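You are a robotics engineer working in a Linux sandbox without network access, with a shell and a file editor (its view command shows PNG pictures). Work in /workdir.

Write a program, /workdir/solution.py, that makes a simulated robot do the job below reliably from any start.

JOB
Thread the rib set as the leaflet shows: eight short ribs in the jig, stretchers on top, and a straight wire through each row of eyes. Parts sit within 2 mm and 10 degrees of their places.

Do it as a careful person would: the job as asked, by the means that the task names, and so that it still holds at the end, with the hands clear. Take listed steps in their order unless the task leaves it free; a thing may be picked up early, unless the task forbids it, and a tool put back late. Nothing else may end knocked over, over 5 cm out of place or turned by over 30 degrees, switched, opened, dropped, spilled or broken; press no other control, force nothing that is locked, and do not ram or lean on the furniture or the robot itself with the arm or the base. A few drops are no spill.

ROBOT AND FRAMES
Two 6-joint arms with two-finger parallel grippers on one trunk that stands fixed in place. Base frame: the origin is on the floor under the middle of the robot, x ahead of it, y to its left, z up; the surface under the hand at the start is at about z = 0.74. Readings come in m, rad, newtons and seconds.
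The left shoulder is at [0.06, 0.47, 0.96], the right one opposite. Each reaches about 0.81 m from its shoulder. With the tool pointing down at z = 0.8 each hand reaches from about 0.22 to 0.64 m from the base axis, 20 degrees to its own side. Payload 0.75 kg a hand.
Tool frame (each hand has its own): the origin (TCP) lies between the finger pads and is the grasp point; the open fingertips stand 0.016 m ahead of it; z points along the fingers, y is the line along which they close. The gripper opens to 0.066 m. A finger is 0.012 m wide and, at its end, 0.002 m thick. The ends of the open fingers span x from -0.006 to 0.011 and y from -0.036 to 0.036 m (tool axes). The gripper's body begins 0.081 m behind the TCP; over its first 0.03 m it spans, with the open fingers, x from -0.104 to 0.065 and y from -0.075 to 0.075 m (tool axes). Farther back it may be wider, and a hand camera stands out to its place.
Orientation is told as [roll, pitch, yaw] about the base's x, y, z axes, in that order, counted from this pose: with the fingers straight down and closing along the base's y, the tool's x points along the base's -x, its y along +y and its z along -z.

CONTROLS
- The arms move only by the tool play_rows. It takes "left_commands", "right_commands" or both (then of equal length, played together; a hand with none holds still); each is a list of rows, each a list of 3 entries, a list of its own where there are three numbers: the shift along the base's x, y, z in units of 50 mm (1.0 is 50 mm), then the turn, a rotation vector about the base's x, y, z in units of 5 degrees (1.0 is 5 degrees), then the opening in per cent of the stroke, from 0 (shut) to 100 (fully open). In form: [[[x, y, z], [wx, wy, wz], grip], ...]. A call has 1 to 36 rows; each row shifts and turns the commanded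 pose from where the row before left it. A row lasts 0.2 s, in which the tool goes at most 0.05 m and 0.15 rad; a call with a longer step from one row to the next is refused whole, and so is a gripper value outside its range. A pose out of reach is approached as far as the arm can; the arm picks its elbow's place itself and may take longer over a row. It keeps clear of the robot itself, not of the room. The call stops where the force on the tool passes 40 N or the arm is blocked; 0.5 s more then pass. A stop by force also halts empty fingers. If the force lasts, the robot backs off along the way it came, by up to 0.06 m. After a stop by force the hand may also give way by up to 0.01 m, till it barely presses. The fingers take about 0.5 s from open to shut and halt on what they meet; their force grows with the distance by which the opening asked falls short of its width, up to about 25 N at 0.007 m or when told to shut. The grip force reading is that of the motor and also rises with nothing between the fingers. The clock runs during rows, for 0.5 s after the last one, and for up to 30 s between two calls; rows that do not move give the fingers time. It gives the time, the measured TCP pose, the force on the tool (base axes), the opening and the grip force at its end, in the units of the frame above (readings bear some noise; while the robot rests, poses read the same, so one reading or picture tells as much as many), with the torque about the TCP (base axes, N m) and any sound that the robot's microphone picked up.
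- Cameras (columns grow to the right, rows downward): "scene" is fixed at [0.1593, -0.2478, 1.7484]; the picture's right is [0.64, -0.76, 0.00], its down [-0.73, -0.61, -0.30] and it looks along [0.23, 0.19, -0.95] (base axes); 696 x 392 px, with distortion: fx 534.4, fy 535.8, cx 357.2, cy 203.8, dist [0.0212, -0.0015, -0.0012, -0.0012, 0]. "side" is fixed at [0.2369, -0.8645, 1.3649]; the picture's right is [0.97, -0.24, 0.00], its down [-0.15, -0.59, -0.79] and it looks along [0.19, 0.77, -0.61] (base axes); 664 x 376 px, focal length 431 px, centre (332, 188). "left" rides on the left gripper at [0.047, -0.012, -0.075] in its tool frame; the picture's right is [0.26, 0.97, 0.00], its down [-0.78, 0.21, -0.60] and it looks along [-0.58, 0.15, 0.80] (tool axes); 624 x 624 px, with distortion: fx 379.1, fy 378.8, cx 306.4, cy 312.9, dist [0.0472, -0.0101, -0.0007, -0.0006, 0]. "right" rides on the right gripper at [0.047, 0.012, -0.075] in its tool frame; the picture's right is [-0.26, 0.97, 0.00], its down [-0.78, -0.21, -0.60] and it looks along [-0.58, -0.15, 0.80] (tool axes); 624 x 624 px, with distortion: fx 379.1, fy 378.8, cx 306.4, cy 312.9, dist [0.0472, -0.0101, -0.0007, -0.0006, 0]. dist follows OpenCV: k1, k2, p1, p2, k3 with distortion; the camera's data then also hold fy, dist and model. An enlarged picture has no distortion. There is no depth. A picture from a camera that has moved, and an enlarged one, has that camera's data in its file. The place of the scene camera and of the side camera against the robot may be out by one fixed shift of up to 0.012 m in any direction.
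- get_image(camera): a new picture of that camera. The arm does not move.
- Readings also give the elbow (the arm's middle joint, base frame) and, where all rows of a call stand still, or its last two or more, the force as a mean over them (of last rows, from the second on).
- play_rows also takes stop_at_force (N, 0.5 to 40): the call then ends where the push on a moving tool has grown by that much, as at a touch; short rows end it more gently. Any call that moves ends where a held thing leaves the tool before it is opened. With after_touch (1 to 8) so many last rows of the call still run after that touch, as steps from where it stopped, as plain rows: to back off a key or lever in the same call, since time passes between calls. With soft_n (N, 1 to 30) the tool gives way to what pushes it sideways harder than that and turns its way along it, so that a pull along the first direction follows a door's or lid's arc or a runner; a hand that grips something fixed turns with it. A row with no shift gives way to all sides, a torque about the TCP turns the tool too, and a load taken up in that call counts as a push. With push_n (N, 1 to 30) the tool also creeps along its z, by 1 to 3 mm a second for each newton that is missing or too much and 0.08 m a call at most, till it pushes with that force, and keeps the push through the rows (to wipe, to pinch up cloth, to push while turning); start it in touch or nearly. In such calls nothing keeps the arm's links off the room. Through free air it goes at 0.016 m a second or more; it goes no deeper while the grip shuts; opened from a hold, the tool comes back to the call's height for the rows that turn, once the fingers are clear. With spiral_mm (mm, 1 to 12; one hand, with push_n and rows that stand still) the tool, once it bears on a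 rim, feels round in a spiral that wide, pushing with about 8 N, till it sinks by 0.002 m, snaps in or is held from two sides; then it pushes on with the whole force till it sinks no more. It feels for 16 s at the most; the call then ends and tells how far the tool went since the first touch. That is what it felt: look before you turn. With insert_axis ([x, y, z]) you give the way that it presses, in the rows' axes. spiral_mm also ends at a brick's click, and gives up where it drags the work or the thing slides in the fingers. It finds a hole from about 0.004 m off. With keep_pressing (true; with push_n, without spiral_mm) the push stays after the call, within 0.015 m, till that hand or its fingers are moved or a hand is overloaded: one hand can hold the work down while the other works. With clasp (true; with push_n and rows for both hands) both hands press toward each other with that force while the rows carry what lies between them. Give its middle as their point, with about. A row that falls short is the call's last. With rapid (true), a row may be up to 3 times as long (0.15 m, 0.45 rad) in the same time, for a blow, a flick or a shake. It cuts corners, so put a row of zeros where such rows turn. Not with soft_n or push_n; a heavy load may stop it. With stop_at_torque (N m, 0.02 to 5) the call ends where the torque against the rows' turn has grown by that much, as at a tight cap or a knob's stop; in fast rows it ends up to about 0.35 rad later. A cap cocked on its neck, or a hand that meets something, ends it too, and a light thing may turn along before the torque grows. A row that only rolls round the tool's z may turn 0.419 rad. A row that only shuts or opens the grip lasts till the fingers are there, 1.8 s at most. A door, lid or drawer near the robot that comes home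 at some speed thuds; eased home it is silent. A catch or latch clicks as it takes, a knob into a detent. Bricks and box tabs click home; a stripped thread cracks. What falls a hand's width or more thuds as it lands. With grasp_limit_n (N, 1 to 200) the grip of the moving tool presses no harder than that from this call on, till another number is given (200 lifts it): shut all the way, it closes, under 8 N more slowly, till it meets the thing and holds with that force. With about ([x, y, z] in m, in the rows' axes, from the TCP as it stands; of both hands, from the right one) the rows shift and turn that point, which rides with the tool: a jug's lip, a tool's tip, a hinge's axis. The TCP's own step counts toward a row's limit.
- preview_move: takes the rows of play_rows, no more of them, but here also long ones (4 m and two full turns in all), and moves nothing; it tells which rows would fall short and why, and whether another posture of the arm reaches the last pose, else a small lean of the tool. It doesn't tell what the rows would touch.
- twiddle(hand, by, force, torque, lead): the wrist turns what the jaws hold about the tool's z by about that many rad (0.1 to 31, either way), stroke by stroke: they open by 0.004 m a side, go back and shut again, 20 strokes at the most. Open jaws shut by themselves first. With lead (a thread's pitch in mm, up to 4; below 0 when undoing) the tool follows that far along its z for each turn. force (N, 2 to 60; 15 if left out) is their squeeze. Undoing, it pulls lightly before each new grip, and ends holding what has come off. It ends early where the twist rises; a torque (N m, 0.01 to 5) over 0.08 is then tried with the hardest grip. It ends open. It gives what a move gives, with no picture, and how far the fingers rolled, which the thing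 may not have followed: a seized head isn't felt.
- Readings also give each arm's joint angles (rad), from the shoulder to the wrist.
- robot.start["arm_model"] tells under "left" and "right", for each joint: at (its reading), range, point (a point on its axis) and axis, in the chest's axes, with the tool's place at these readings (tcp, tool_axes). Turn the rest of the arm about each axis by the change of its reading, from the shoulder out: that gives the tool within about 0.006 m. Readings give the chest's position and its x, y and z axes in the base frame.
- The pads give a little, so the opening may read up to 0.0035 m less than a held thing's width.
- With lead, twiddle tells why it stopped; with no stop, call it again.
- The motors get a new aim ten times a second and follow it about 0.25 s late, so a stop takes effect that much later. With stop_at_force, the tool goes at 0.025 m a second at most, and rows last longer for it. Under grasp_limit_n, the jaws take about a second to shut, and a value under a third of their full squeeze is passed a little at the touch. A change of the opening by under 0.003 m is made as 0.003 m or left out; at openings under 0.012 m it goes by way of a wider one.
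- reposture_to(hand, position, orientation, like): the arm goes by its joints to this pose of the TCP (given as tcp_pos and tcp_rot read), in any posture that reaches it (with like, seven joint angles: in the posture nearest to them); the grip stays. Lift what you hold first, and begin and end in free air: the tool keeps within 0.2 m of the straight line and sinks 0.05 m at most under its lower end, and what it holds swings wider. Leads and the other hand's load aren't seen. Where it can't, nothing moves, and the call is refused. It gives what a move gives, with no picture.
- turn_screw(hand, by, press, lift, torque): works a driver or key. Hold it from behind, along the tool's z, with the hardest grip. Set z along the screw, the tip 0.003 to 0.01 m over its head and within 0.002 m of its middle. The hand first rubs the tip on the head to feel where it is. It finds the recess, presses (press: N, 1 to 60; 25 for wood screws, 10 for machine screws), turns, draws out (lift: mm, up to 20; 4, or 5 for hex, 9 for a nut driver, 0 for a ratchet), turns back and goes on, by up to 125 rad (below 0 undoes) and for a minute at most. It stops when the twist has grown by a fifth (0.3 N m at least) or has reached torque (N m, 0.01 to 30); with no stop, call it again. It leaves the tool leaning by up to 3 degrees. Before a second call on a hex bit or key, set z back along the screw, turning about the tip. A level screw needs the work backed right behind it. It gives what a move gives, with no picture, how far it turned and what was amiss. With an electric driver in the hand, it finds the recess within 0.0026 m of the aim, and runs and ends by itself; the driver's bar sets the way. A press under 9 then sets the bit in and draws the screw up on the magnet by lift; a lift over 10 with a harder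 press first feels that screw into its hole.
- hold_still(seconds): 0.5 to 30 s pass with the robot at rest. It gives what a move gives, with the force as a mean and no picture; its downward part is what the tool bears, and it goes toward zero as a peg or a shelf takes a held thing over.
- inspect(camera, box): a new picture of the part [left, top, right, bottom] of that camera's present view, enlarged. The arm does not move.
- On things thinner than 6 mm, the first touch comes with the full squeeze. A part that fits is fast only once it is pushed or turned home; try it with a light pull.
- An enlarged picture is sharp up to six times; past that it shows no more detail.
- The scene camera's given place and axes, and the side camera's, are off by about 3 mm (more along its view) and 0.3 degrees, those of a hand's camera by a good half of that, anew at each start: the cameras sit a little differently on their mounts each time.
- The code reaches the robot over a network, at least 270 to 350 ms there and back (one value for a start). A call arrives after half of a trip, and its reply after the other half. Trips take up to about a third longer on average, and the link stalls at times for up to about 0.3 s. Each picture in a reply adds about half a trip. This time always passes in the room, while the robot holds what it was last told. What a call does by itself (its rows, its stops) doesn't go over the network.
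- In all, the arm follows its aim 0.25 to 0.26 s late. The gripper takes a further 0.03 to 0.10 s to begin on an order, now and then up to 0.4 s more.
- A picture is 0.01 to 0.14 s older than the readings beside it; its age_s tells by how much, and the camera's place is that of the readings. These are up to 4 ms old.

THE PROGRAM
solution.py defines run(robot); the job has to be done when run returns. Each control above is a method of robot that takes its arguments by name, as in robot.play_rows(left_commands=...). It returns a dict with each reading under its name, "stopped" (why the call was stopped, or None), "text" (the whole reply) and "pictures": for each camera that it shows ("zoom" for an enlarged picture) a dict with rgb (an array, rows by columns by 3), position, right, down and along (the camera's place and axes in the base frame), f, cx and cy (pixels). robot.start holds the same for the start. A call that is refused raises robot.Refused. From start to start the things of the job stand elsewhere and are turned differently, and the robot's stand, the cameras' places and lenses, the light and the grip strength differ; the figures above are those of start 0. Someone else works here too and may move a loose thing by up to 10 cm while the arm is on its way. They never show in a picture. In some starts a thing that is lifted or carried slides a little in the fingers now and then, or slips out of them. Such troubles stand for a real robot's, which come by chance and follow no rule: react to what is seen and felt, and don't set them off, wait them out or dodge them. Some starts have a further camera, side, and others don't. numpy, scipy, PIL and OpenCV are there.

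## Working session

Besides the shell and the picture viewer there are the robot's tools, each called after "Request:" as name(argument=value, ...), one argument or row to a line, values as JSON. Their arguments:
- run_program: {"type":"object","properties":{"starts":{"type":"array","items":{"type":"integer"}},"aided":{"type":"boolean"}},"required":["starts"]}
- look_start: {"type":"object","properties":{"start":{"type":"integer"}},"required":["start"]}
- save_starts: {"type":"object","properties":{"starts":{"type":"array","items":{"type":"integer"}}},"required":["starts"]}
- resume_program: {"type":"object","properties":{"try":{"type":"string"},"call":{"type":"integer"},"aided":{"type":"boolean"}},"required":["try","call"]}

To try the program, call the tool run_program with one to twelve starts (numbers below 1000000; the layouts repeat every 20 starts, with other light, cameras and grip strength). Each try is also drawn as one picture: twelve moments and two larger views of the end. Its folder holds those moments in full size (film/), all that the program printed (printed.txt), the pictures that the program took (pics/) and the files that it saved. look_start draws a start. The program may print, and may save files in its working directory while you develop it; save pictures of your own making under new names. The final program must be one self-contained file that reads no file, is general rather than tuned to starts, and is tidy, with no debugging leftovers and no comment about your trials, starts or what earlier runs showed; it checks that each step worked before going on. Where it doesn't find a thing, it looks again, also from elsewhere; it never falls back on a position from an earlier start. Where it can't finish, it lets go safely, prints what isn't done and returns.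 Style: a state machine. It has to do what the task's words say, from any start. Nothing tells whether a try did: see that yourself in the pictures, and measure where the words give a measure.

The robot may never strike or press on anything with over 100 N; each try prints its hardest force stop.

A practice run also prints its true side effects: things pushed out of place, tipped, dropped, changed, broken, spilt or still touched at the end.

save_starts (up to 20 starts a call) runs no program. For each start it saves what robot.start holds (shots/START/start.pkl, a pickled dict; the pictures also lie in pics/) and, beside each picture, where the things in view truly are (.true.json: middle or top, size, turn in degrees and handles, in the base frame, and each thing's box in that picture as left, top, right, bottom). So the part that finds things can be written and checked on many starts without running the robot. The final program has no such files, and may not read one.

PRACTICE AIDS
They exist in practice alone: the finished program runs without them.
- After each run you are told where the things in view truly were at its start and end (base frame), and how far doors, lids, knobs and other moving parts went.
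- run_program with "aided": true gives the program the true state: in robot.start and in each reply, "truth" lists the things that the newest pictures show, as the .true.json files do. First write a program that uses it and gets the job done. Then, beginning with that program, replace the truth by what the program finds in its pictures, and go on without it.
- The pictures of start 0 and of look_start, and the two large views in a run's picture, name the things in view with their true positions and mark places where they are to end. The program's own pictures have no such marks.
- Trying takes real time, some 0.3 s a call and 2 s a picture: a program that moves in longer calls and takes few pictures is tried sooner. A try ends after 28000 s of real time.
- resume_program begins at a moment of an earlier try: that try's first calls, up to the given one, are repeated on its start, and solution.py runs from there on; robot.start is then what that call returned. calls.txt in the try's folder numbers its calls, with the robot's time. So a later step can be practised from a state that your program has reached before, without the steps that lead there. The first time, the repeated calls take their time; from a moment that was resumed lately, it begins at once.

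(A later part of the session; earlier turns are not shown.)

```bash
cd /workdir && cp tmp/final_v5.py solution.py && cat src/p1_shapes.py src/p4_parts.py src/p5_bench.py
```

```text
"""Threads the rib set: eight ribs into the jig, then a wire through each row of eyes.

Lengths are in mm and poses are 4 x 4 matrices.  The hand cameras fit edge models of the jig, the holders and the
parts; from these fits the program learns how far each arm's readings lie from the truth, and from its own moves how
far each arm trails its command.  The class Job at the end is the state machine.
"""
import contextlib
import functools
import itertools

import cv2
import numpy as np
from scipy.linalg import block_diag, cho_factor, cho_solve, eigh
from scipy.ndimage import gaussian_filter1d, maximum_filter1d
from scipy.optimize import linear_sum_assignment
from scipy.spatial import ConvexHull
from scipy.spatial.transform import Rotation


# ---------------------------------------------------------------------------------------------------------- poses

def pose(rot=None, at=(0, 0, 0)):
    out = np.eye(4)
    if rot is not None:
        out[:3, :3] = rot
    out[:3, 3] = at
    return out


def shift(x=0, y=0, z=0):
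    return pose(None, (x, y, z))


def spin(axis, rad):
    """The rotation about the axis 0, 1 or 2."""
    out, a, b = np.eye(3), (axis + 1) % 3, (axis + 2) % 3
    out[a, a] = out[b, b] = np.cos(rad)
    out[b, a], out[a, b] = np.sin(rad), -np.sin(rad)
    return out


def turn(axis, degrees):
    return pose(spin("xyz".index(axis), np.radians(degrees)))


def inverse(t):
    return pose(t[:3, :3].T, -t[:3, :3].T @ t[:3, 3])


def apply(t, points):
    return np.asarray(points, float) @ t[:3, :3].T + t[:3, 3]


def rotvec(rot):
    return Rotation.from_matrix(rot).as_rotvec()


def from_twist(x):
    return pose(Rotation.from_rotvec(x[3:]).as_matrix(), x[:3])


def to_twist(t):
    return np.r_[t[:3, 3], rotvec(t[:3, :3])]


def adjoint(t):
    """Carries a small twist from a pose's own frame to the frame that it is given in."""
    out = block_diag(t[:3, :3], t[:3, :3])
    out[:3, 3:] = np.cross(t[:3, 3], t[:3, :3].T).T
    return out


def spread(mm, rad):
    """The covariance of a twist with these standard deviations."""
    return np.diag(np.r_[np.ones(3) * mm, np.ones(3) * rad] ** 2)


def carry(t, cov):
    return adjoint(t) @ cov @ adjoint(t).T


# --------------------------------------------------------------------------------------------------------- shapes
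# The jig and the holders have their origin on the table under their middle, and x along the parts that they hold.
# A rib has its origin on the rod's axis at the joint, x toward the top eye and z toward the stretcher.

TABLE = 740.5
JIG_SLOTS = (3.5 - np.arange(8)) * 22.0         # from the left to the right
RACK_SLOTS = (3.5 - np.arange(8)) * 24.0
WIRE_SLOTS = (18.0, -18.0)
JIG_SEAT, RACK_SEAT, WIRE_SEAT = 21.45, 20.7, 17.9
COMBS = ((135.0, 26.46), (-115.0, 32.0))        # x and top of the comb for the top eyes and for the stretcher eyes
COMB_END, GROOVE_DEPTH = 96.0, 5.75
RIB_TIP, RIB_EYE, STRETCHER_EYE, STRETCHER_HEIGHT = -144.8, 135.0, -115.3, 5.45
WIRE_END, WIRE_RADIUS = 110.0, 0.6
PAD_MIDDLE, FINGER_END = 3.5, 16.7              # along the tool's x and z
FINGER_THICKNESS, FINGER_SLOPE = 1.74, 24.1     # at its end, and of its outer face in degrees

NOTHING, PLATE, COMB, FINGER, WOOD, ROD, MASK = range(7)     # stuffs; a mask covers edges but has none


class Shape:
    """A set of convex solids, each given by its corners and its stuff."""

    def __init__(self, solids):
        self.solids, self.base, edges = [], solids[0][1], []
        for corners, stuff in solids:
            corners = np.asarray(corners, float)
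            planes = ConvexHull(corners).equations
            planes = planes[np.unique(np.round(planes, 4) + 0.0, axis=0, return_index=True)[1]]
            touching = np.abs(corners @ planes[:, :3].T + planes[:, 3]) < 1e-4
            for a, b in itertools.combinations(range(len(planes)), 2):
                both = corners[touching[:, a] & touching[:, b]]
                if len(both) > 1 and stuff != MASK:
                    along = both @ np.cross(planes[a, :3], planes[b, :3])
                    edges.append((both[along.argmin()], both[along.argmax()]))
            self.solids.append((corners, planes, stuff))
        self.edges = np.array(edges)


def block(x0, x1, y0, y1, z0, z1, lead=0, cut=(0, 0, 0, 0)):
    """The corners of a box whose four sides are cut back by `cut` over the top `lead` of its height."""
    layers = [(z0, (0, 0, 0, 0)), (z1, cut)] + [(z1 - lead, (0, 0, 0, 0))] * (lead > 0)
    return [(x, y, z) for z, (a, b, c, d) in layers for x in (x0 + a, x1 - b) for y in (y0 + c, y1 - d)]


def rod(x0, x1, z, radius):
    angles = (np.arange(8) + 0.5) * np.pi / 4
    return [(x, 1.03 * radius * np.cos(a), z + 1.03 * radius * np.sin(a)) for x in (x0, x1) for a in angles]


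def eye(x, z):
    return [(x + 3.22 * np.cos(a), y, z + 3.22 * np.sin(a)) for y in (-1.17, 1.17) for a in np.arange(12) * np.pi / 6]


def teeth(slots, half_slot, half_length):
    """The stretches of a rail that its slots leave standing."""
    slots = np.sort(slots)
    return list(zip(np.r_[-half_length, slots + half_slot], np.r_[slots - half_slot, half_length]))


def rib_mask(y, z, way=1):
    """Covers a rib in a slot, so that its holder is fitted alike with and without it."""
    parts = block(RIB_TIP, 138.3, -1.9, 1.9, -2, 3.3), block(-119, 6, -1.9, 1.9, 2, 8.8)
    return [(np.array(part) * (way, 1, 1) + (0, y, z), MASK) for part in parts]


def jig_shape():
    solids = [(block(-159.8, 159.8, -104.9, 104.9, 0, 5.4), PLATE),
              (block(-154, -145.25, -COMB_END, COMB_END, 5.4, 26.46, 4, (0, 3, 0, 0)), COMB)]
    for x, top in COMBS:
        solids.append((block(x - 11, x + 11, -COMB_END, COMB_END, 5.4, 17.5), COMB))
        for a, b in teeth(JIG_SLOTS, 1.79, COMB_END):
            solids += [(block(x - 11, x - 0.87, a, b, 17.5, top, 4, (0, 2.2, 2.47, 2.47)), COMB),
                       (block(x + 0.87, x + 11, a, b, 17.5, top, 4, (2.2, 0, 2.47, 2.47)), COMB),
                       (block(x - 0.87, x + 0.87, a, b, 17.5, top - GROOVE_DEPTH), COMB)]
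        solids += [(block(x - 11, x - 5, y - 1.79, y + 1.79, 17.5, 19.9), COMB) for y in JIG_SLOTS]
    solids += [(block(138.47, 146, y - 1.79, y + 1.79, 17.5, 26.46, 4, (3, 0, 0, 0)), COMB) for y in JIG_SLOTS]
    return Shape(solids + [part for y in JIG_SLOTS for part in rib_mask(y, JIG_SEAT)])


def rack_shape():
    solids = [(block(-150, 150, -102.5, 102.5, 0, 7.8), WOOD)]
    for x in (-90, 90):
        solids.append((block(x - 5, x + 5, -94, 94, 7.8, 19.2), WOOD))
        solids += [(block(x - 5, x + 5, a, b, 19.2, 28.1, 1.2, (0, 0, 0.85, 0.85)), WOOD)
                   for a, b in teeth(RACK_SLOTS, 1.8, 94)]
    return Shape(solids + [part for y in RACK_SLOTS for way in (1, -1) for part in rib_mask(y, RACK_SEAT, way)])


def wire_rack_shape():
    solids = [(block(-115, 115, -37.5, 37.5, 0, 7.6), WOOD)]
    for x in (-70, 70):
        solids.append((block(x - 4, x + 4, -28, 28, 7.6, 17.2), WOOD))
        solids += [(block(x - 4, x + 4, a, b, 17.2, 19.7, 1.3, (0, 0, 1.1, 1.1)), WOOD)
                   for a, b in teeth(WIRE_SLOTS, 1, 28)]
    return Shape(solids + [(block(-WIRE_END, WIRE_END, y - 1, y + 1, 17.2, 18.8), MASK) for y in WIRE_SLOTS])


def finger_solids(width, stuff, margin=0.0):
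    outline = [(x, y, FINGER_END + margin) for x in (-1.42 - margin, 8.52 + margin)
               for y in (-margin, FINGER_THICKNESS + margin)]
    outline += [(x, y, -28.3) for x in (-17.4 - margin, 17.25 + margin) for y in (4.6 - margin, 21.9 + margin)]
    return [([(x, side * (width / 2 + y), z) for x, y, z in outline], stuff) for side in (-1, 1)]


def knuckle_solids(width):
    outline = ((17, -26), (23.5, -38), (26.5, -48), (26.5, -70), (-28, -70), (-17, -26))
    return [([(x, side * (width / 2 + y), z) for x, z in outline for y in ((16 - z) * 0.085, 34)], MASK)
            for side in (-1, 1)]


@functools.lru_cache(None)
def hand_mask(width):
    return Shape(finger_solids(width, MASK, 0.7) + knuckle_solids(width))


RIB = Shape([(rod(-141, 132.1, 0, 1.5), ROD), (rod(-112.4, -5.85, STRETCHER_HEIGHT, 1.27), ROD),
             (eye(RIB_EYE, 0), MASK), (eye(STRETCHER_EYE, STRETCHER_HEIGHT), MASK),
             (rod(RIB_TIP, -141, 0, 1.45), MASK), (block(-5.85, 5.63, -1.64, 1.64, -1.85, 7.63), MASK)])
RIB_MASK = Shape(rib_mask(0, 0))
WIRE_MASK = Shape([(block(-WIRE_END, WIRE_END, -1, 1, -0.7, 0.9), MASK)])
COMB_MASK = Shape([(block(x - 11, x + 11, -COMB_END, COMB_END, 5.4, top), MASK) for x, top in COMBS])


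# -------------------------------------------------------------------------------------------------------- the parts

class Part:
    """A rib or a wire.  It lies at `place` in the frame of `thing`, or a hand holds it at `in_tool`."""

    KNOWN = spread((1, 0.5, 0.5), (0.06, 0.003, 0.003))      # the doubt of a place that has been seen before

    def __init__(self, thing, place):
        self.thing, self.place, self.in_tool, self.mishaps = thing, place, None, 0

    @classmethod
    def grip(cls, x, lean):
        """The tool's pose on a part, with the camera toward the part's -x and the wrist leaning that way."""
        return shift(x) @ turn("y", -lean) @ DOWN @ shift(-PAD_MIDDLE, 0, cls.depth - FINGER_END)

    def ends(self):
        return apply(self.in_tool, [(-self.half_length, 0, 0), (self.half_length, 0, 0)])

    def hold(self):
        """Where along the part the pads hold it."""
        return apply(inverse(self.in_tool), (PAD_MIDDLE, 0, FINGER_END - self.depth))[0]

    def pinch(self, in_tool):
        """Takes the part, which lay at this pose between the open fingers, to where closing them brings it."""
        self.in_tool = in_tool
        along, at = in_tool[:3, 0] * (1, 0, 1), apply(in_tool, (self.hold(), 0, 0)) * (1, 0, 1)
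        along /= np.linalg.norm(along)
        self.in_tool = pose(np.c_[along, (0, 1, 0), np.cross(along, (0, 1, 0))], at - self.hold() * along)

    def fit(self, sights, doubt=KNOWN):
        """Corrects the part's axis from views paired with its thing's pose.  Gives how well they match, or zero."""
        fit = Fit(self.shape, sights, self.place, doubt, [(self.thing.bare, np.eye(4))], self.marks)
        change, seen = inverse(self.place) @ fit.pose, fit.count > 15 and fit.share > 0.4
        if seen:
            self.place = self.place @ from_twist(np.r_[change[:3, 3], np.cross((1, 0, 0), change[:3, 0])])
        return fit.share if seen else 0

    def fit_along(self, sights):
        """Corrects the place along the part, and tells whether the views show enough for that."""
        offsets = [self.offset(view, frame @ self.place, [(self.thing.cover, frame)]) for view, frame in sights]
        offsets = [offset for offset in offsets if offset is not None]
        if offsets and abs(np.mean(offsets)) > self.coarseness:
            self.place = self.place @ shift(np.mean(offsets))
        return bool(offsets)


class Rib(Part):
    name, shape, mask, marks, offset = "rib", RIB, RIB_MASK, Edges, staticmethod(joint_gap)
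    half_length, depth, least_width, squeeze, most_skew = -RIB_TIP, 6.0, 0.6, FULL_SQUEEZE, 0.012
    coarseness, play = 1.8, spread((1, 0.3, 2), (0.04, 0.02, 0.01))     # along it in a picture, and between the pads

    @classmethod
    def laying_grip(cls, lean):
        """Takes rod and stretcher together, which keeps the rib upright and its near end in the camera's view."""
        return cls.grip(-70 + 0.25 * lean, lean)

    @classmethod
    def find(cls, thing, seat, sights):
        """The rib that slanting views show at or near a seat, the way round that matches them best, or None."""
        options = []
        for way in (0, 180):
            rib = cls(thing, seat @ turn("z", way))
            match = rib.fit(sights, spread((1, 1.2, 2), (0.06, 0.015, 0.008)))
            (dark, wide), (far_dark, far_wide) = rib.bands(sights)
            if match and min(dark, far_dark) > 0.15 and wide > far_wide - 1:
                options.append((match + 0.05 * (wide - far_wide), rib))     # the stretcher widens the near half
        _, rib = max(options, key=lambda option: option[0], default=(0, None))
        if rib:
            rib.fit_along(sights)
        return rib

    def bands(self, sights):
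        """The darkness and width of the near and the far half, over the views that show both, weighted by contrast."""
        bands = [[dark_band(view, frame @ self.place, half * np.arange(10, 108, 3), [(self.thing.cover, frame)])
                  for half in (-1, 1)] for view, frame in sights]
        bands = np.array([both for both in bands if np.isfinite(both).all()] or [np.zeros((2, 2))])
        return np.average(bands, axis=0, weights=bands[:, :, 0].min(1) + 1e-6)

    def seated(self, slot, within=(3.5, 1.6, 2.0)):
        stations = np.array([(-100, 0, 0), (120, 0, 0)])
        misses = apply(inverse(jig_seat(slot)) @ self.place, stations) - stations
        return bool(np.all(np.abs(misses) < within))


class Wire(Part):
    """A wire goes in with its -x end ahead."""

    name, shape, mask, marks = "wire", None, WIRE_MASK, Ridges
    half_length, depth, least_width, squeeze = WIRE_END, 4.0, -1.0, 3
    most_skew = 0.005   # pads that stand askew twist the wire in its holder, where it can wedge
    coarseness, play = 0.0, spread((1, 0.15, 0.2), (0.002, 0.04, 0.001))
    HOLD = 18.0         # behind the middle, so that the wire's weight is over the comb when the fingers let go
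    FED = WIRE_END + HOLD - 11      # the tip's depth in the comb when the fingers have come up to it
    PULLING_SQUEEZE = 10            # firmer than for feeding, in which the wire has to pivot between the pads
    ENTRY = [(7, 2, 3), (9, 10, -3), (13, 5, -0.7)]     # depth, dip and sway, which work the tip to the groove's floor

    @staticmethod
    def offset(view, place, others):
        for way in sorted((1, -1), key=lambda way: np.linalg.norm(apply(place, (way * WIRE_END, 0, 0)))):
            past = wire_end(view, place, way, others)
            if past is not None:
                return way * past
        return None

    @classmethod
    def find(cls, thing, seat, sights):
        """The wire that the views show at or near a seat, or None.  One with both ends in glare counts as centred."""
        wire = cls(thing, seat)
        match = wire.fit(sights, spread((1, 1.5, 0.8), (0.01, 0.004, 0.012)))
        return wire if match and (wire.fit_along(sights) or match > 0.75) else None

    @staticmethod
    def pusher(lean, side, depth=11.0):
        """The pose at which the outer face of a shut finger stands upright against the wire's +x end."""
        face = FINGER_THICKNESS + depth * np.tan(np.radians(FINGER_SLOPE))
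        return (shift(WIRE_END) @ turn("x", lean) @ turn("y", FINGER_SLOPE) @ turn("z", 90 * side) @ DOWN
                @ shift(-PAD_MIDDLE, -face * side, depth - FINGER_END))


def jig_seat(slot):
    return shift(0, JIG_SLOTS[slot], JIG_SEAT)


def wire_seat(row):
    x, top = COMBS[row]
    return shift(x, 0, top - GROOVE_DEPTH + WIRE_RADIUS) @ turn("z", -90)


def feeding(row, hold, roll, depth, rise, dip=0.0, aside=0.0):
    """The pose of a wire that is held at `hold`, with its tip `depth` into a comb and the hold `rise` over the groove.

    The tip lies on the groove's floor, or is turned `dip` under it about the pads, between which the wire can pivot.
    """
    length = WIRE_END + hold
    return (wire_seat(row) @ shift(length + COMB_END - depth, aside, rise) @ pose(spin(1, -rise / length))
            @ turn("x", roll) @ pose(spin(1, -dip / length)) @ shift(-hold))


# -------------------------------------------------------------------------------------------------------- the bench

class Bench:
    """The two arms and the things on the table, with the ways to move, look and grasp that the job needs."""

    def __init__(self, robot):
        self.robot, self.atlas = robot, Atlas()
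        self.setbacks, self.chance = 0, np.random.default_rng(0)
        self.left, self.right = self.arms = Arm(robot, "left"), Arm(robot, "right")
        self.left.mate, self.right.mate = self.right, self.left
        self.jig = Thing("jig", jig_shape(), "metal", (160, 105), COMB_MASK)
        self.rack = Thing("rib holder", rack_shape(), "wood", (150, 102.5))
        self.wire_rack = Thing("wire holder", wire_rack_shape(), "wood", (115, 37.5))

    def free_arms(self):
        return [arm for arm in self.arms if not arm.load]

    def whim(self, *shape):
        """Noise that grows with the setbacks in a row, so that a step is not tried in the same way again."""
        return min(self.setbacks, 3) * self.chance.uniform(-1, 1, shape)

    def park(self, *arms):
        for arm in arms:
            spot = shift(290, 470 * arm.side, 960) @ DOWN
            if arm.miss(spot)[0] > 30:
                arm.travel(spot)

    def visit(self, arm, thing, relative, opening=None):
        """Sends the other arm aside and this one to a pose that is given in a thing's frame."""
        self.make_sure(arm, thing, relative)
        self.park(arm.mate)
        arm.travel(self.atlas.goal(thing, arm, relative), opening)

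    def ease(self, arm, thing, *poses):
        """How comfortably an arm holds these poses in a thing's frame; below zero it can't."""
        clearance = min(apply(relative, GRIPPER_BODY)[:, 2].min() for relative in poses) - 25
        return min(arm.room(*[thing.rest @ relative for relative in poses]), clearance / 100, 0.4)

    def ease_of_taking(self, arm, part, grip):
        above = self.ease(arm, part.thing, part.place @ grip @ shift(z=-55))
        return min(self.ease(arm, part.thing, part.place @ grip), above + 0.1)

    # ----------------------------------------------------------------------------------------------------- looking

    def vantage(self, arms, thing, spots, targets):
        """An arm and an easy pose with its camera at one of the spots, the earlier the better, to see the targets."""
        options, spots = [], self.whim(len(spots), 3) * (10, 10, 4) + spots
        ranks = np.arange(len(spots)) + 4 * self.whim(len(spots))
        for arm, (rank, spot), attitude in itertools.product(arms, zip(ranks, spots), ATTITUDES):
            relative = shift(*spot) @ attitude @ shift(*-arm.mount[:3, 3])
            ease = self.ease(arm, thing, relative)
            if ease > 0.03 and (not arm.load or arm.headroom(thing.rest @ relative) > 0):
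                way = np.abs(arm.solve(thing.rest @ relative) - arm.joints).max()
                options.append((min(ease, 0.25) - 0.01 * rank - 0.03 * way, arm, relative))
        if not options:
            raise Trouble(f"no hand can look at that part of the {thing.name}")
        return max(options, key=lambda option: option[0] + 2 * option[1].sees(option[2], targets).mean())[1:]

    def look_from(self, arm, thing, relative):
        arm.travel(self.atlas.goal(thing, arm, relative), None if arm.load else STROKE)
        return arm.view()

    def guesses(self, thing):
        """Yields once for the thing's last known place, then for each place that a search of the table suggests."""
        if thing.rest is not None:
            yield
        self.park(*self.arms)
        fixed = [name for name in self.robot.start["pictures"] if name not in ("left", "right")]
        views = [View(self.robot.get_image(camera=name)["pictures"][name]) for name in fixed]
        arms = sorted(self.free_arms(), key=lambda arm: arm.side, reverse=thing is self.rack)
        for (x, y, z), arm in itertools.product(((330, 150, 1030), (430, 330, 1030)), arms):
            self.park(arm.mate)
            arm.travel(shift(x, y * arm.side, z) @ DOWN, STROKE)
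            views.append(arm.view())
            if thing.place_by(ColourMap(views)):
                yield

    def slant(self, thing, arms, sides, along=0):
        """A slanting view of all that lies in a thing, from one of these sides, and the thing's pose to the camera."""
        length, width = thing.half_size
        targets = list(itertools.product(np.linspace(-0.8, 0.8, 5) * length, np.linspace(-0.8, 0.8, 5) * width, [20]))
        spots = [(along + x, side * (width + 75), 225) for x in (0, -60) for side in sides]
        arm, relative = self.vantage(arms, thing, spots, targets)
        self.park(arm.mate)
        view = self.look_from(arm, thing, relative)
        return view, self.locate(thing, view)

    def overview(self, thing, arms):
        """A slanting view of a thing, wherever that stands now."""
        for _, along in zip(self.guesses(thing), (0, 40, -40, 70, -70)):
            with contextlib.suppress(Trouble):
                return self.slant(thing, arms, (1, -1), along)
        raise Trouble(f"the {thing.name} is not to be found")

    def overviews(self, thing, arms):
        """Slanting views from both sides, if they can be had: together they tell a raised part from a shifted one."""
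        sights = [self.overview(thing, arms)]
        with contextlib.suppress(Trouble):
            sights.append(self.slant(thing, self.free_arms(), [-np.sign(inverse(sights[0][1])[1, 3])]))
        return sights

    def make_sure(self, arm, thing, relative):
        """Lets an arm look at a thing from afar, if it knows too little to go to this pose."""
        if self.atlas.doubt(thing, arm, arm.solve(thing.rest @ relative)) > Atlas.SURE:
            self.overview(thing, [arm])

    def locate(self, thing, view):
        frame = self.atlas.sight(thing, view)
        if frame is None:
            raise Trouble(f"the {thing.name} is not where it was")
        return frame

    def expected(self, thing, view):
        return inverse(view.place) @ self.atlas.expect(thing, view.arm, view.joints)[0]

    def ribs_in(self, thing, seats, arms):
        """The rib at each of these seats, or None."""
        sights = self.overviews(thing, arms)
        return [Rib.find(thing, seat, sights) for seat in seats]

    # ---------------------------------------------------------------------------------------------------- grasping

    def aim_at(self, part, sights, doubt=Part.KNOWN):
        if not part.fit(sights, doubt):
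            raise Trouble(f"the {part.name} is not where it was")

    def take(self, arm, part, grip):
        self.visit(arm, part.thing, part.place @ grip @ shift(z=-55), STROKE)
        view = arm.view()
        self.aim_at(part, [(view, self.locate(part.thing, view))])
        self.close_on(arm, part, grip)
        part.thing.disturb(1)

    def close_on(self, arm, part, grip):
        arm.grip(15)
        goal = self.atlas.goal(part.thing, arm, part.place @ grip)
        arm.move(goal @ shift(z=-14), goal, pace=14)
        arm.settle(goal, 2, 0.012)
        view = arm.view()
        self.atlas.sight(part.thing, view)
        part.fit([(view, self.expected(part.thing, view))])
        arm.settle(self.atlas.goal(part.thing, arm, part.place @ grip), 1.5, part.most_skew)
        arm.squeeze = part.squeeze
        arm.grip(0)
        if arm.width < part.least_width:
            raise Trouble(f"the fingers missed the {part.name}")
        arm.load = part
        part.pinch(inverse(self.atlas.hand(part.thing, arm)) @ part.place)

    def inspect_load(self, arm):
        """Checks how the held part has sunk or turned between the pads, and gives that view with the part masked."""
        part, view, camera, hold = arm.load, arm.view(), inverse(arm.mount), shift(arm.load.hold())
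        combs = [(COMB_MASK, inverse(self.atlas.hand(self.jig, arm)))]
        fit = Fit(part.shape, [(view, camera)], part.in_tool, carry(hold, part.play), combs, part.marks)
        if fit.count > 10 and fit.share < 0.4:
            raise Trouble(f"the {part.name} does not show between the fingers")
        change = to_twist(inverse(part.in_tool @ hold) @ fit.pose @ hold) * (0, 0, 1, 0, 1, 1)
        change[4] -= np.clip(change[4], -0.025, 0.025)      # what the view can't tell from its own error
        part.in_tool = part.in_tool @ hold @ from_twist(change) @ inverse(hold)
        view.hidden.append((part.mask, camera @ fit.pose))
        return view

    def holding(self, arm, place):
        """The reading at which the arm holds its load at this place in the jig's frame."""
        return self.atlas.goal(self.jig, arm, place @ inverse(arm.load.in_tool))

    def put_back(self, arm):
        """Lays the load down gently where it was taken from."""
        part = arm.load
        above, down = (shift(z=z) @ part.place @ inverse(part.in_tool) for z in (30, 0))
        self.park(arm.mate)
        if self.atlas.sight(part.thing, self.look_from(arm, part.thing, above)) is None:
            with contextlib.suppress(Trouble):
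                self.overview(part.thing, [arm])
            self.atlas.sight(part.thing, self.look_from(arm, part.thing, above))
        self.lower(arm, part.thing, down)
        arm.let_go()

    def lower(self, arm, thing, relative):
        """Lines the hand up over a pose in a thing's frame, and brings it down slowly."""
        above = self.atlas.goal(thing, arm, shift(z=13) @ relative)
        arm.move(above, pace=8)
        arm.settle(above)
        arm.move(self.atlas.goal(thing, arm, shift(z=-0.3) @ relative), pace=3, free=False)
        thing.disturb(0.3)
```

```bash
cd /workdir && cat src/p3_arm.py src/harness.py
```

```text
# ----------------------------------------------------------------------------------------------------------- arms

DOWN = pose(np.diag([-1.0, 1, -1]))         # the tool at roll, pitch and yaw zero
UPPER_ARM, FOREARM, HAND = np.array([59.55, 0, 300]), 300.0, 199.75
JOINT_LOW, JOINT_HIGH = np.array([-2.9, -1.7, 0.5, -2.9, 0.2, -2.95]), np.array([2.9, 1.19, 2.9, 2.9, 2.1, 2.95])
STROKE, FULL_SQUEEZE = 66.0, 200
FINGERTIPS = [(0, y, FINGER_END) for y in (-36, 36)]
GRIPPER_BODY = [(x, y, -81) for x in (-104, 65) for y in (-75, 75)]
ATTITUDES = [turn("z", yaw) @ turn("x", roll) @ turn("y", lean) @ DOWN
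             for yaw in range(0, 360, 30) for roll in (-20, 0, 20) for lean in (0, 15, 30, 45)]
PLATFORM_EDGE, PLATFORM_TOP = 186.0, 833.0  # the robot's own, between the shoulders


def line(start, goal):
    step = rotvec(start[:3, :3].T @ goal[:3, :3])
    return [pose(start[:3, :3] @ Rotation.from_rotvec(step * s).as_matrix(), (1 - s) * start[:3, 3] + s * goal[:3, 3])
            for s in np.linspace(0, 1, 9)]


class Trouble(Exception):
    """A step did not go as planned."""


class Servo:
    """A Kalman filter for how far the joints rest from their aims: sag, an unknown start and friction."""

    START, FRICTION, LOADED = slice(5, 11), slice(11, 17), 17
    LEAST_STEP = np.array([0.7, 1.2, 1.6, 1.3, 1.8, 1.6]) / 1000    # for which a joint is worth moving

    def __init__(self):
        self.state = np.r_[15, 7, 12, 5, 7, np.zeros(6), 4.5, 13, 7, 2.2, 2.3, 4.7, 9] / 1000
        self.cov = np.diag(np.r_[[0.005] * 5, np.zeros(6), 0.3 * self.state[11:]] ** 2)

    def terms(self, joints, ways, tool, jacobian):
        """The joints' distance from their aims per unit of the state, after they have moved in these ways."""
        terms = np.zeros((6, len(self.state)))
        reach = np.array([np.cos(joints[0]), np.sin(joints[0]), 0]) @ tool[:3, 2]
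        terms[1, 0] = np.sin(joints[1] + 0.196)
        terms[1, 1] = terms[2, 2] = np.sin(joints[1] + joints[2])
        terms[2, 3], terms[3:5, 4] = reach, -jacobian[2, 3:5] / HAND
        terms[:, self.FRICTION] = -np.diag(ways)
        terms[1, self.LOADED] = -ways[1] * (terms[1, :2] @ (0.88, 0.41) - 1)
        terms[:, self.START] = np.linalg.solve(jacobian, block_diag(np.eye(3), tool[:3, :3]))
        return terms

    def restart(self, tool, jacobian, doubt):
        slack = block_diag(np.eye(3), tool[:3, :3].T) @ jacobian * self.state[self.FRICTION] * doubt
        self.state[self.START], self.cov[self.START], self.cov[:, self.START] = 0, 0, 0
        self.cov[self.START, self.START] = slack @ slack.T + spread(1.5 * doubt, 0.003 * doubt)

    def learn(self, terms, lag, moved):
        self.cov[self.START, self.START] += spread(0, 0.001)
        for row, value, noise in zip(terms[moved], lag[moved], 2.5 * self.LEAST_STEP[moved]):
            miss, gain = value - row @ self.state, self.cov @ row
            variance = max(row @ gain + noise ** 2, miss ** 2 / 9)
            self.state += gain * miss / variance
            self.cov -= np.outer(gain, gain) / variance


class Arm:
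    """One arm with its camera.  Its poses are those of its own readings."""

    def __init__(self, robot, name):
        self.robot, self.name, self.side = robot, name, 1 if name == "left" else -1
        self.shoulder = np.array([60.0, 470 * self.side, 960])
        axes = [[0.256 * self.side, -0.776, -0.577], [0.967, 0.206 * self.side, 0.152 * self.side], [0, -0.597, 0.802]]
        self.mount = pose(Rotation.from_matrix(axes).as_matrix(), (47.2, -12.5 * self.side, -74.9))
        self.servo, self.load, self.mate, self.squeeze, self.calibrated = Servo(), None, None, FULL_SQUEEZE, False
        self.read(robot.start)
        self.opening = self.width
        self.rebase(1)

    def read(self, reply):
        rot = Rotation.from_euler("xyz", reply[self.name + "_tcp_rot"]).as_matrix()
        self.tool = pose(rot, 1000 * np.array(reply[self.name + "_tcp_pos"])) @ DOWN
        self.joints = self.solve(self.tool)
        self.width = 1000 * reply[self.name + "_gripper_width"]

    def chain(self, q):
        """The tool's pose and its Jacobian at these joint angles."""
        rot, at, axes, points = np.eye(3), self.shoulder, [], []
        for axis, angle, link in zip((2, 1, 1, 2, 1, 2), q, (0, UPPER_ARM, (0, 0, FOREARM), 0, 0, (0, 0, HAND))):
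            axes.append(rot[:, axis])
            points.append(at)
            rot = rot @ spin(axis, angle)
            at = at + rot @ (np.zeros(3) + link)
        return pose(rot, at), np.r_[np.cross(axes, at - np.array(points)).T, np.array(axes).T]

    def solve(self, tool):
        """The joint angles for a pose, with the elbow up; out of reach, the elbow's angle falls below its limit."""
        wrist = tool[:3, 3] - HAND * tool[:3, 2] - self.shoulder
        upper, crank = np.linalg.norm(UPPER_ARM), np.arctan2(UPPER_ARM[0], UPPER_ARM[2])
        cosine = (wrist @ wrist - upper ** 2 - FOREARM ** 2) / (2 * upper * FOREARM)
        bend = np.arccos(np.clip(cosine, -1, 1)) - max(cosine - 1, 0)
        waist = np.arctan2(wrist[1], wrist[0])
        lift = np.arctan2(np.hypot(*wrist[:2]), wrist[2]) - crank
        lift -= np.arctan2(FOREARM * np.sin(bend), upper + FOREARM * np.cos(bend))
        rest = (spin(2, waist) @ spin(1, lift + bend + crank)).T @ tool[:3, :3]
        return np.array([waist, lift, bend + crank, np.arctan2(rest[1, 2], rest[0, 2]),
                         np.arccos(np.clip(rest[2, 2], -1, 1)), np.arctan2(rest[2, 1], -rest[2, 0])])

    def room(self, *tools):
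        """How far the joints stay from their limits at these poses, in rad."""
        joints = np.array([self.solve(tool) for tool in tools])
        return np.minimum(joints - JOINT_LOW, (JOINT_HIGH - joints) * (1, 3, 1, 1, 1, 1)).min()

    def terms(self, joints, ways):
        return self.servo.terms(joints, ways, *self.chain(joints))

    def aim_for(self, joints, ways):
        return self.chain(joints - self.terms(joints, ways) @ self.servo.state)[0]

    def rebase(self, doubt):
        """Starts afresh from the reading, where the commanded pose is not known."""
        self.ways = np.zeros(6)
        self.servo.restart(*self.chain(self.joints), doubt)
        self.aim = self.aim_for(self.joints, self.ways)

    def headroom(self, tool):
        """How far the hand and its load pass above the things on the table and above the robot's platform."""
        points = apply(tool, FINGERTIPS + GRIPPER_BODY + (list(self.load.ends()) if self.load else []))
        return (points[:, 2] - np.where(points[:, 0] < PLATFORM_EDGE + 30, PLATFORM_TOP + 25, TABLE + 55)).min()

    def arc(self, goal):
        """Poses along a line in joint space, raised where too low; by way of an upright hand if that has more room."""
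        start, end, arcs = self.joints, self.solve(goal), []
        upright = [np.array([q[0], 0.15, 1.6, 0, 1.39, np.clip(q[3] + q[5], -2.8, 2.8)]) for q in (start, end)]
        for stops in ([start, end], [start, *upright, end]):
            tools = [self.chain(q)[0] for a, b in zip(stops, stops[1:]) for q in np.linspace(a, b, 25)]
            lifts = np.maximum([-self.headroom(tool) for tool in tools], 0)
            lifts = gaussian_filter1d(maximum_filter1d(lifts, 7), 1.5, mode="nearest")
            arcs.append([shift(z=lift) @ tool for lift, tool in zip(lifts, tools)])
            if self.room(*arcs[-1]) > -0.05:
                break
        return max(arcs, key=lambda arc: self.room(*arc))

    def timed(self, tools, pace):
        """Joint angles, row by row, along these poses, with a gentle start and end."""
        path = np.array([self.solve(tool) for tool in tools])
        if np.abs(np.diff(path, axis=0)).max() > 1 or path[:, 2].min() < 0.35:
            raise Trouble(f"the {self.name} arm has no way to its goal")
        steps = [to_twist(inverse(a) @ b).reshape(2, 3) for a, b in zip(tools, tools[1:])]
        along = np.r_[0, np.cumsum((np.linalg.norm(steps, axis=2) / (pace, 0.11)).max(1) + 1e-6)]
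        ramp = min(3.0, np.sqrt(along[-1]) + 1)
        speed = np.minimum(1, (np.arange(int(np.ceil(along[-1] + ramp))) + 0.5) / ramp)
        parts = np.r_[0, np.cumsum(speed * speed[::-1])]
        return np.array([np.interp(parts * along[-1] / parts[-1], along, angles) for angles in path.T]).T

    def rows_along(self, tools, pace):
        """Command rows along the poses, each aim led ahead of its joint by what sag and friction will take."""
        rows, path = [], self.timed(tools, pace)
        steps = np.diff(path, axis=0)
        trend = steps * (np.abs(steps).sum() / np.maximum(np.abs(steps).sum(1, keepdims=True), 1e-9))
        for joints, self.ways in zip(path[1:], np.sign(trend) * (np.abs(trend) > Servo.LEAST_STEP)):
            aim = self.aim_for(joints, self.ways)
            move, twist = aim[:3, 3] - self.aim[:3, 3], rotvec(aim[:3, :3] @ self.aim[:3, :3].T)
            count = int(max(np.linalg.norm(move) / 49, np.linalg.norm(twist) / 0.148)) + 1
            move, degrees = np.round(move / count, 1), np.round(np.degrees(twist) / count, 2)   # the rows' resolution
            rows += [[(move / 50).tolist(), (degrees / 5).tolist(), self.percent()]] * count
            self.aim = pose(Rotation.from_rotvec(np.radians(count * degrees)).as_matrix() @ self.aim[:3, :3],
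                            self.aim[:3, 3] + count * move)
        return rows

    def percent(self):
        return float(np.clip(100 * self.opening / STROKE, 0, 100))

    def play(self, rows):
        for first in range(0, len(rows), 36):
            commands = {self.name + "_commands": rows[first:first + 36]}
            reply = self.robot.play_rows(grasp_limit_n=self.squeeze, **commands)
            self.read(reply)
            self.mate.read(reply)
            fault = reply["stopped"] or ("out of reach" if "out of reach" in reply["text"] else "")
            if self.load and (self.width < self.load.least_width or "left the tool" in fault):
                self.load, fault = None, f"the {self.load.name} has slipped out"
            if fault:
                self.rebase(2)
                raise Trouble(f"the {self.name} arm has stopped: {fault}")

    def drive(self, rows, free):
        """Plays the rows.  Only a move in free air teaches the servo model."""
        self.play(rows)
        if free:
            self.servo.learn(self.terms(self.joints, self.ways), self.joints - self.solve(self.aim), self.ways != 0)

    def move(self, *goals, pace=36.0, free=True):
        """Goes straight through the goals at `pace` mm a row."""
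        legs = [line(start, goal) for start, goal in zip((self.tool, *goals), goals)]
        self.drive([row for leg in legs for row in self.rows_along(leg, pace)], free)

    def travel(self, goal, opening=None):
        """Rises clear of the table's things, sets the opening, crosses to above the goal and comes down on it."""
        arc = self.arc(goal)
        self.timed(arc, 36)
        rows = self.rows_along(line(self.tool, arc[0]), 30) if arc[0][2, 3] > self.tool[2, 3] + 2 else []
        self.opening = self.opening if opening is None else opening
        if arc[-1][2, 3] > goal[2, 3] + 5:
            rows += self.rows_along(arc, 36) + self.rows_along(line(arc[-1], goal), 24)
        else:
            rows += self.rows_along(arc[:-1] + [goal], 36)
        self.drive(rows, True)

    def miss(self, goal):
        error = to_twist(inverse(goal) @ self.tool)
        return np.linalg.norm(error[:3]), np.linalg.norm(error[3:])

    def settle(self, goal, mm=1.3, rad=0.007):
        for _ in range(4):
            if np.all(np.less(self.miss(goal), (mm, rad))):
                break
            self.move(goal, pace=8)

    def grip(self, opening):
        self.opening = opening
        self.play([[[0, 0, 0], [0, 0, 0], self.percent()]])

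    def let_go(self):
        self.load = None
        self.grip(14)
        self.squeeze = FULL_SQUEEZE
        self.move(shift(z=15) @ self.tool, pace=10)

    def set_down(self):
        """Lowers the load to just over the things on the table, and lets go."""
        height = apply(self.tool, self.load.ends())[:, 2].min() - TABLE
        self.move(shift(z=min(35 - height, 0)) @ self.tool, pace=10, free=False)
        self.let_go()

    def view(self, picture=None):
        picture = picture or self.robot.get_image(camera=self.name)["pictures"][self.name]
        camera = inverse(self.mount)
        view = View(picture, self.tool @ self.mount, [(hand_mask(round(self.width * 2) / 2), camera)])
        view.arm, view.joints = self, self.joints
        return view

    def sees(self, tool, points):
        """Which of the points lie well within the camera's view, and between or above the open fingers."""
        points = apply(inverse(tool @ self.mount), points)
        rays = points @ self.mount[:3, :3].T
        aside = self.mount[1, 3] + rays[:, 1] / np.maximum(rays[:, 2], 1e-3) * (FINGER_END - self.mount[2, 3])
        free = (np.abs(aside) < (0 if self.load else 29)) | (rays[:, 0] > -0.3 * rays[:, 2])
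        return free & (np.abs(points[:, :2]).max(1) < 0.74 * points[:, 2])

    def calibrate(self, view):
        """Finds where the camera really sits, from the open fingers in its picture."""
        view.hidden, camera = [], inverse(self.mount)
        fit = Fit(Shape(finger_solids(self.width, FINGER) + knuckle_solids(self.width)), [(view, camera)], np.eye(4),
                  carry(self.mount, spread((1.2, 1.2, 2.5), 0.003)))
        self.calibrated = fit.share > 0.7
        if self.calibrated:
            self.mount = inverse(camera @ fit.pose)
        return self.calibrated


# ------------------------------------------------------------------------------------------------------- the atlas

class Thing:
    """The jig or a holder.  `rough` is its pose by a search of the table, and `rest` its pose by all sightings since.

    `stay` counts the places at which a search has found it.
    """

    def __init__(self, name, shape, tint, half_size, cover=None):
        self.name, self.shape, self.tint, self.half_size = name, shape, tint, half_size
        self.bare = Shape([(corners, stuff) for corners, _, stuff in shape.solids if stuff != MASK])
        self.cover = cover or self.bare
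        self.rough, self.rest, self.stay, self.wander = None, None, 0, 0.0

    def place_by(self, colours):
        """Takes a new rough pose from a colour map, and tells whether that shows one."""
        score, rough = colours.find(self.tint, *self.half_size)
        if score > 0.4:
            self.rough, self.rest, self.stay, self.wander = rough, rough, self.stay + 1, 100.0
        return score > 0.4

    def disturb(self, mm):
        """Allows for its having slid about this far."""
        self.wander += mm ** 2


class Sighting:
    """A thing as an arm sees it in one posture, and how the arm's unknown errors would shift it."""

    FIXED = np.r_[[0.015] * 3, [0.025] * 3, [1.0] * 3, [0.005] * 3, [1.5] * 3, [0.004] * 3]
    SMOOTH = np.r_[0.001, 0.002, 0.002, 0.003, 0.003, 0.003, [0.3] * 3, [0.001] * 3]
    SCALE = np.array([0.7, 0.4, 0.4, 0.7, 0.6, 1.2])
    SLIDE, SEAT, TABLE_HEIGHT = spread((1, 1, 0), (0, 0, 0.004)), spread(0.3, 0.001), spread((0, 0, 3), 0)

    def __init__(self, thing, arm, joints):
        tool, jacobian = arm.chain(joints)
        back = inverse(thing.rough)
        moving = np.c_[adjoint(back @ shift(*tool[:3, 3])) @ jacobian, adjoint(back @ tool)]
        self.fixed = np.c_[moving, adjoint(back @ shift(*arm.shoulder))] * self.FIXED
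        self.smooth, self.posture = moving * self.SMOOTH, joints / self.SCALE
        self.arm, self.thing, self.stay, self.wander = arm, thing, thing.stay, thing.wander

    def standing(self, other):
        """The covariance with another sighting that comes from where the things truly stand."""
        same = other.thing is self.thing and other.stay == self.stay
        return self.TABLE_HEIGHT + same * (self.SEAT + self.SLIDE * min(self.wander, other.wander))

    def shared(self, other):
        """The whole covariance with another sighting."""
        cov = self.standing(other)
        if other.arm is self.arm:
            alike = np.exp(-0.5 * np.sum((self.posture - other.posture) ** 2))
            cov += self.fixed @ other.fixed.T + alike * self.smooth @ other.smooth.T
        return cov


class Atlas:
    """A Gaussian process over all sightings: it tells where a thing stands by an arm's readings, in any posture."""

    SURE = 6.0          # the doubt up to which a hand may go close

    def __init__(self):
        self.sightings, self.cov, self.values = [], np.zeros((0, 0)), np.zeros(0)

    def links(self, sighting):
        return np.hstack([np.zeros((6, 0))] + [sighting.shared(other) for other in self.sightings])

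    def expect(self, thing, arm, joints):
        """The thing's pose by this arm's readings, and its covariance in the thing's own frame."""
        sighting = Sighting(thing, arm, joints)
        links, cov = self.links(sighting), sighting.shared(sighting)
        gain = cho_solve(self.factor, links.T).T if self.sightings else links
        return thing.rough @ from_twist(gain @ self.values), cov - gain @ links.T

    def add(self, thing, arm, joints, place, cov):
        sighting = Sighting(thing, arm, joints)
        links = self.links(sighting)
        self.cov = np.block([[self.cov, links.T], [links, sighting.shared(sighting) + cov]])
        self.values = np.r_[self.values, to_twist(inverse(thing.rough) @ place)]
        self.factor = cho_factor(self.cov)
        self.sightings.append(sighting)
        standing = np.hstack([sighting.standing(other) for other in self.sightings])
        thing.rest = thing.rough @ from_twist(standing @ cho_solve(self.factor, self.values))

    def goal(self, thing, arm, relative):
        """The reading at which the arm's tool truly has this pose in the thing's frame."""
        joints = arm.solve(thing.rest @ relative)
        for _ in range(2):
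            goal = self.expect(thing, arm, joints)[0] @ relative
            joints = arm.solve(goal)
        return goal

    def hand(self, thing, arm):
        """The tool's true pose in the thing's frame."""
        return inverse(self.expect(thing, arm, arm.joints)[0]) @ arm.tool

    def doubt(self, thing, arm, joints):
        """About how many mm the thing may stand from where this arm expects it."""
        return np.sqrt(np.trace(self.expect(thing, arm, joints)[1][:3, :3]))

    def sight(self, thing, view):
        """Fits the thing in a hand's view and learns from that.  Gives the thing's pose to the camera, or None."""
        place, cov = self.expect(thing, view.arm, view.joints)
        frame, near_hand = inverse(view.place) @ place, inverse(place) @ view.arm.chain(view.joints)[0]
        unsure, fits = self.doubt(thing, view.arm, view.joints) > self.SURE, []
        for slide in (0, 4, 8, 12) if unsure else (0, 4):
            doubt = 1.5 * cov + carry(near_hand, spread(0.4, 0.002)) + Sighting.SLIDE * slide ** 2
            fits.append(Fit(thing.shape, [(view, frame)], np.eye(4), doubt, seed=slide))
            if fits[-1].share > 0.65 + 0.1 * unsure and fits[-1].weakest > 0.45:
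                break
        fit = max(fits, key=lambda fit: fit.share)
        moved = np.linalg.norm((fit.pose @ near_hand - near_hand)[:3, 3])
        limits = [(80, 0.62, 0.37)] if unsure else [(25, 0.55, 0.3)]
        if not unsure and moved < 4:        # less will do for a fit that bears out what was expected
            limits = [(25, 0.55, 0), (150, 0.45, 0.3)]
        if not any(np.greater_equal((fit.count, fit.share, fit.weakest), least).all() for least in limits):
            return None
        noise = np.linalg.inv(fit.info + np.linalg.inv(spread(50, 0.2))) + carry(near_hand, spread(0.12, 0.0008))
        step = to_twist(fit.pose)
        if step @ np.linalg.solve(cov + noise, step) > 30:
            thing.disturb(np.hypot(moved, step[5] / 0.004))
        self.add(thing, view.arm, view.joints, place @ fit.pose, noise)
        return frame @ fit.pose


# ===================================================================== DEVELOPMENT HARNESS (not in the final program)
import pickle as _pk, time as _tm, sys as _sys, traceback as _tb
np.set_printoptions(precision=2, suppress=True, linewidth=200)
def heading(t): return np.degrees(np.arctan2(t[1,0],t[0,0]))
class _H:
    calls=[]; n=0; t=0; t0=0; f=None; overlays=True
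def _log(*a):
    if _H.f is None: _H.f=open('log.txt','w')
    print('%4d %6.1f'%(_H.n,_H.t),*a,file=_H.f,flush=True)
def _tw(x): return '['+' '.join('%.2f'%v for v in x[:3])+' |'+' '.join('%.1f'%(v*1e3) for v in x[3:])+']'
class _Spy:
    def __init__(s,robot): s._r=robot; s.start=robot.start; s.Refused=robot.Refused
    def __getattr__(s,name):
        fn=getattr(s._r,name)
        def call(**k):
            _H.n+=1
            r=fn(**k); _H.t=r.get('time',_H.t)
            _H.calls.append((name,k,{a:(b if a!='pictures' else {c:{x:y for x,y in p.items() if x!='rgb'} for c,p in b.items()}) for a,b in r.items()}))
            _truth(r)
            if name=='play_rows':
                h='left' if 'left_commands' in k else 'right'; rows=k[h+'_commands']
                snd=[l for l in r['text'].split('\n') if any(w in l.lower() for w in('sound','heard','thud','click'))]
                _log('  rows',h[0],len(rows),'w %.1f'%(r[h+'_gripper_width']*1e3),'ff',r[h+'_finger_force'],'F',r[h+'_contact_force'],r['stopped'] or '',*snd)
            return r
        return call
def _wrap(cls,name,after):
    orig=getattr(cls,name)
    def f(self,*a,**k):
        r=orig(self,*a,**k); after(self,r,*a,**k); return r
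    f.__name__=name; setattr(cls,name,f)
def _tag(self,r,*a,**k): self.n=_H.n; self.fits=[]
_wrap(View,'__init__',_tag)
def _overlay(view):
    im=np.clip(255*(view.rgb/255.)**.7,0,255).astype(np.uint8)
    for j,f in enumerate(view.fits):
        n=0
        for part,frame in f.found:
            w=f.weights[n:n+len(part)];n+=len(part)
            if part.view is view:
                for (u,v),ww in zip(view.project(apply(frame@f.pose,part.points)),w): cv2.circle(im,(int(u*16),int(v*16)),14,((0,255,0) if f.shape and len(f.shape.solids)>8 else (0,200,255)) if ww>.3 else (255,0,0),-1,cv2.LINE_AA,4)
    cv2.imwrite('o%04d_%s.jpg'%(view.n,view.arm.name[0] if view.arm else 's'),im[:,:,::-1],[cv2.IMWRITE_JPEG_QUALITY,88])
def _fit(self,r,shape,sights,guess,cov,others=(),kind=None,seed=0):
    names={id(v):k for k,v in globals().items() if isinstance(v,Shape)}
    x=to_twist(inverse(guess)@self.pose)
    _log('  fit',names.get(id(shape),len(shape.solids) if shape else 'wire'),'n',self.count,'share %.2f weak %.2f'%(self.share,self.weakest),_tw(x),'sd',_tw(np.sqrt(np.diag(self.cov))) if self.count else '')
    if self.count and _H.overlays:
        for v,_ in sights: v.fits.append(self); _overlay(v)
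_wrap(Fit,'__init__',_fit)
_wrap(Arm,'move',lambda s,r,*g,**k:_log('  move',s.name[0],'at',np.round(s.tool[:3,3]),'miss',_tw(to_twist(inverse(g[-1])@s.tool)),'q',s.joints))
_wrap(Arm,'travel',lambda s,r,g,*a,**k:_log('  travel',s.name[0],'at',np.round(s.tool[:3,3]),'miss',_tw(to_twist(inverse(g)@s.tool)),'q',s.joints))
def _we(*a):
    r=_wire_end(*a); _log('  wire_end',a[2],r); return r
_wire_end=wire_end; wire_end=_we
_wrap(Atlas,'sight',lambda s,r,t,v,*a,**k:_log('  sight',t.name,'ok' if r is not None else 'FAILED'))
def _ft(*a):
    r=joint_gap(*a); _log('  gap',r)
    return r
Rib.offset=staticmethod(_ft)
_wrap(Rib,'bands',lambda p,r,s:_log('  bands',r.ravel()))
def _pts(p): return [(-115,0,0),(135,0,0)] if p.name=='rib' else [(-110,0,0),(110,0,0)]
def _load(s,r,arm):
    p=arm.load; h=s.atlas.hand(s.jig,arm)@p.in_tool
    _log('  load in jig', apply(h,_pts(p)).ravel(),'roll %.1f'%np.degrees(h[2,1]))
_wrap(Bench,'inspect_load',_load)
_wrap(Part,'fit',lambda p,r,*a,**k:_log('  part',p.name,apply(p.place,_pts(p)).ravel(),'roll %.1f'%np.degrees(p.place[2,1])))
_wrap(Rib,'seated',lambda p,r,k,**kw:_log('  DOWN' if kw else '  SEATED',k,r,(apply(inverse(jig_seat(k))@p.place,[(-100,0,0),(120,0,0)])-[(-100,0,0),(120,0,0)]).ravel()))
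_wrap(Bench,'make_sure',lambda s,r,a,t,rel:_log('  doubt',a.name[0],t.name,'%.1f'%s.atlas.doubt(t,a,a.solve(t.rest@rel))))
_wrap(Thing,'place_by',lambda t,r,c:_log('  PLACE',t.name,r,None if t.rest is None else (t.rest[:2,3],heading(t.rest))))
_wrap(Job,'watch_wire',lambda s,r,arm:_log('  WATCH',arm.name[0],r,apply(inverse(wire_seat(s.row))@s.part.place,[(-110,0,0),(110,0,0)]).ravel()))
_wrap(Part,'fit_along',lambda w,r,*a:_log('  ALONG',r,apply(w.place,(0,0,0))))
_T={}
def _truth(r):
    for k,x in enumerate(r.get('truth') or []):
        c=np.array(x.get('centre',x.get('top',[0,0,0])))*1e3; L=_T.setdefault(x['name'],[])
        if not any(np.abs(c-o).max()<1.5 for o in L):
            L.append(c); _log('    TRUTH',x['name'],c,x.get('yaw'),np.round(np.array(x.get('size',[0]))*1e3))
def _state(name):
    orig=getattr(Job,name)
    def f(self):
        _log('STATE',name,'slot',self.slot,[(a.name[0],round(float(g[0,3])),round(float(np.degrees(np.arcsin(g[0,2]))))) for a,g in (self.route or [])],'real %.0f'%(_tm.time()-_H.t0)); return orig(self)
    f.__name__=name; setattr(Job,name,f)
import inspect as _in
for _n,_f in list(vars(Job).items()):
    if _in.isfunction(_f) and list(_in.signature(_f).parameters)==['self'] and _n not in('run','overhang','carry_on'): _state(_n)
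_print=print
def print(*a,**k):
    _print(*a,**k)
    if 'file' not in k: _log('PRINT',*a)
def _main(robot): Job(robot).run()
def run(robot):
    _H.t0=_tm.time(); _H.calls=[]; _H.n=0; _H.f=None; _T.clear(); _truth(robot.start)
    try: _main(_Spy(robot))
    except Exception:
        _log(_tb.format_exc()); _print(_tb.format_exc()[-900:])
    _pk.dump(({k:v for k,v in robot.start.items() if k!='pictures'},_H.calls),open('calls.pkl','wb'))
    _print('calls',_H.n,'time',_H.t,'real %.0f'%(_tm.time()-_H.t0))
```

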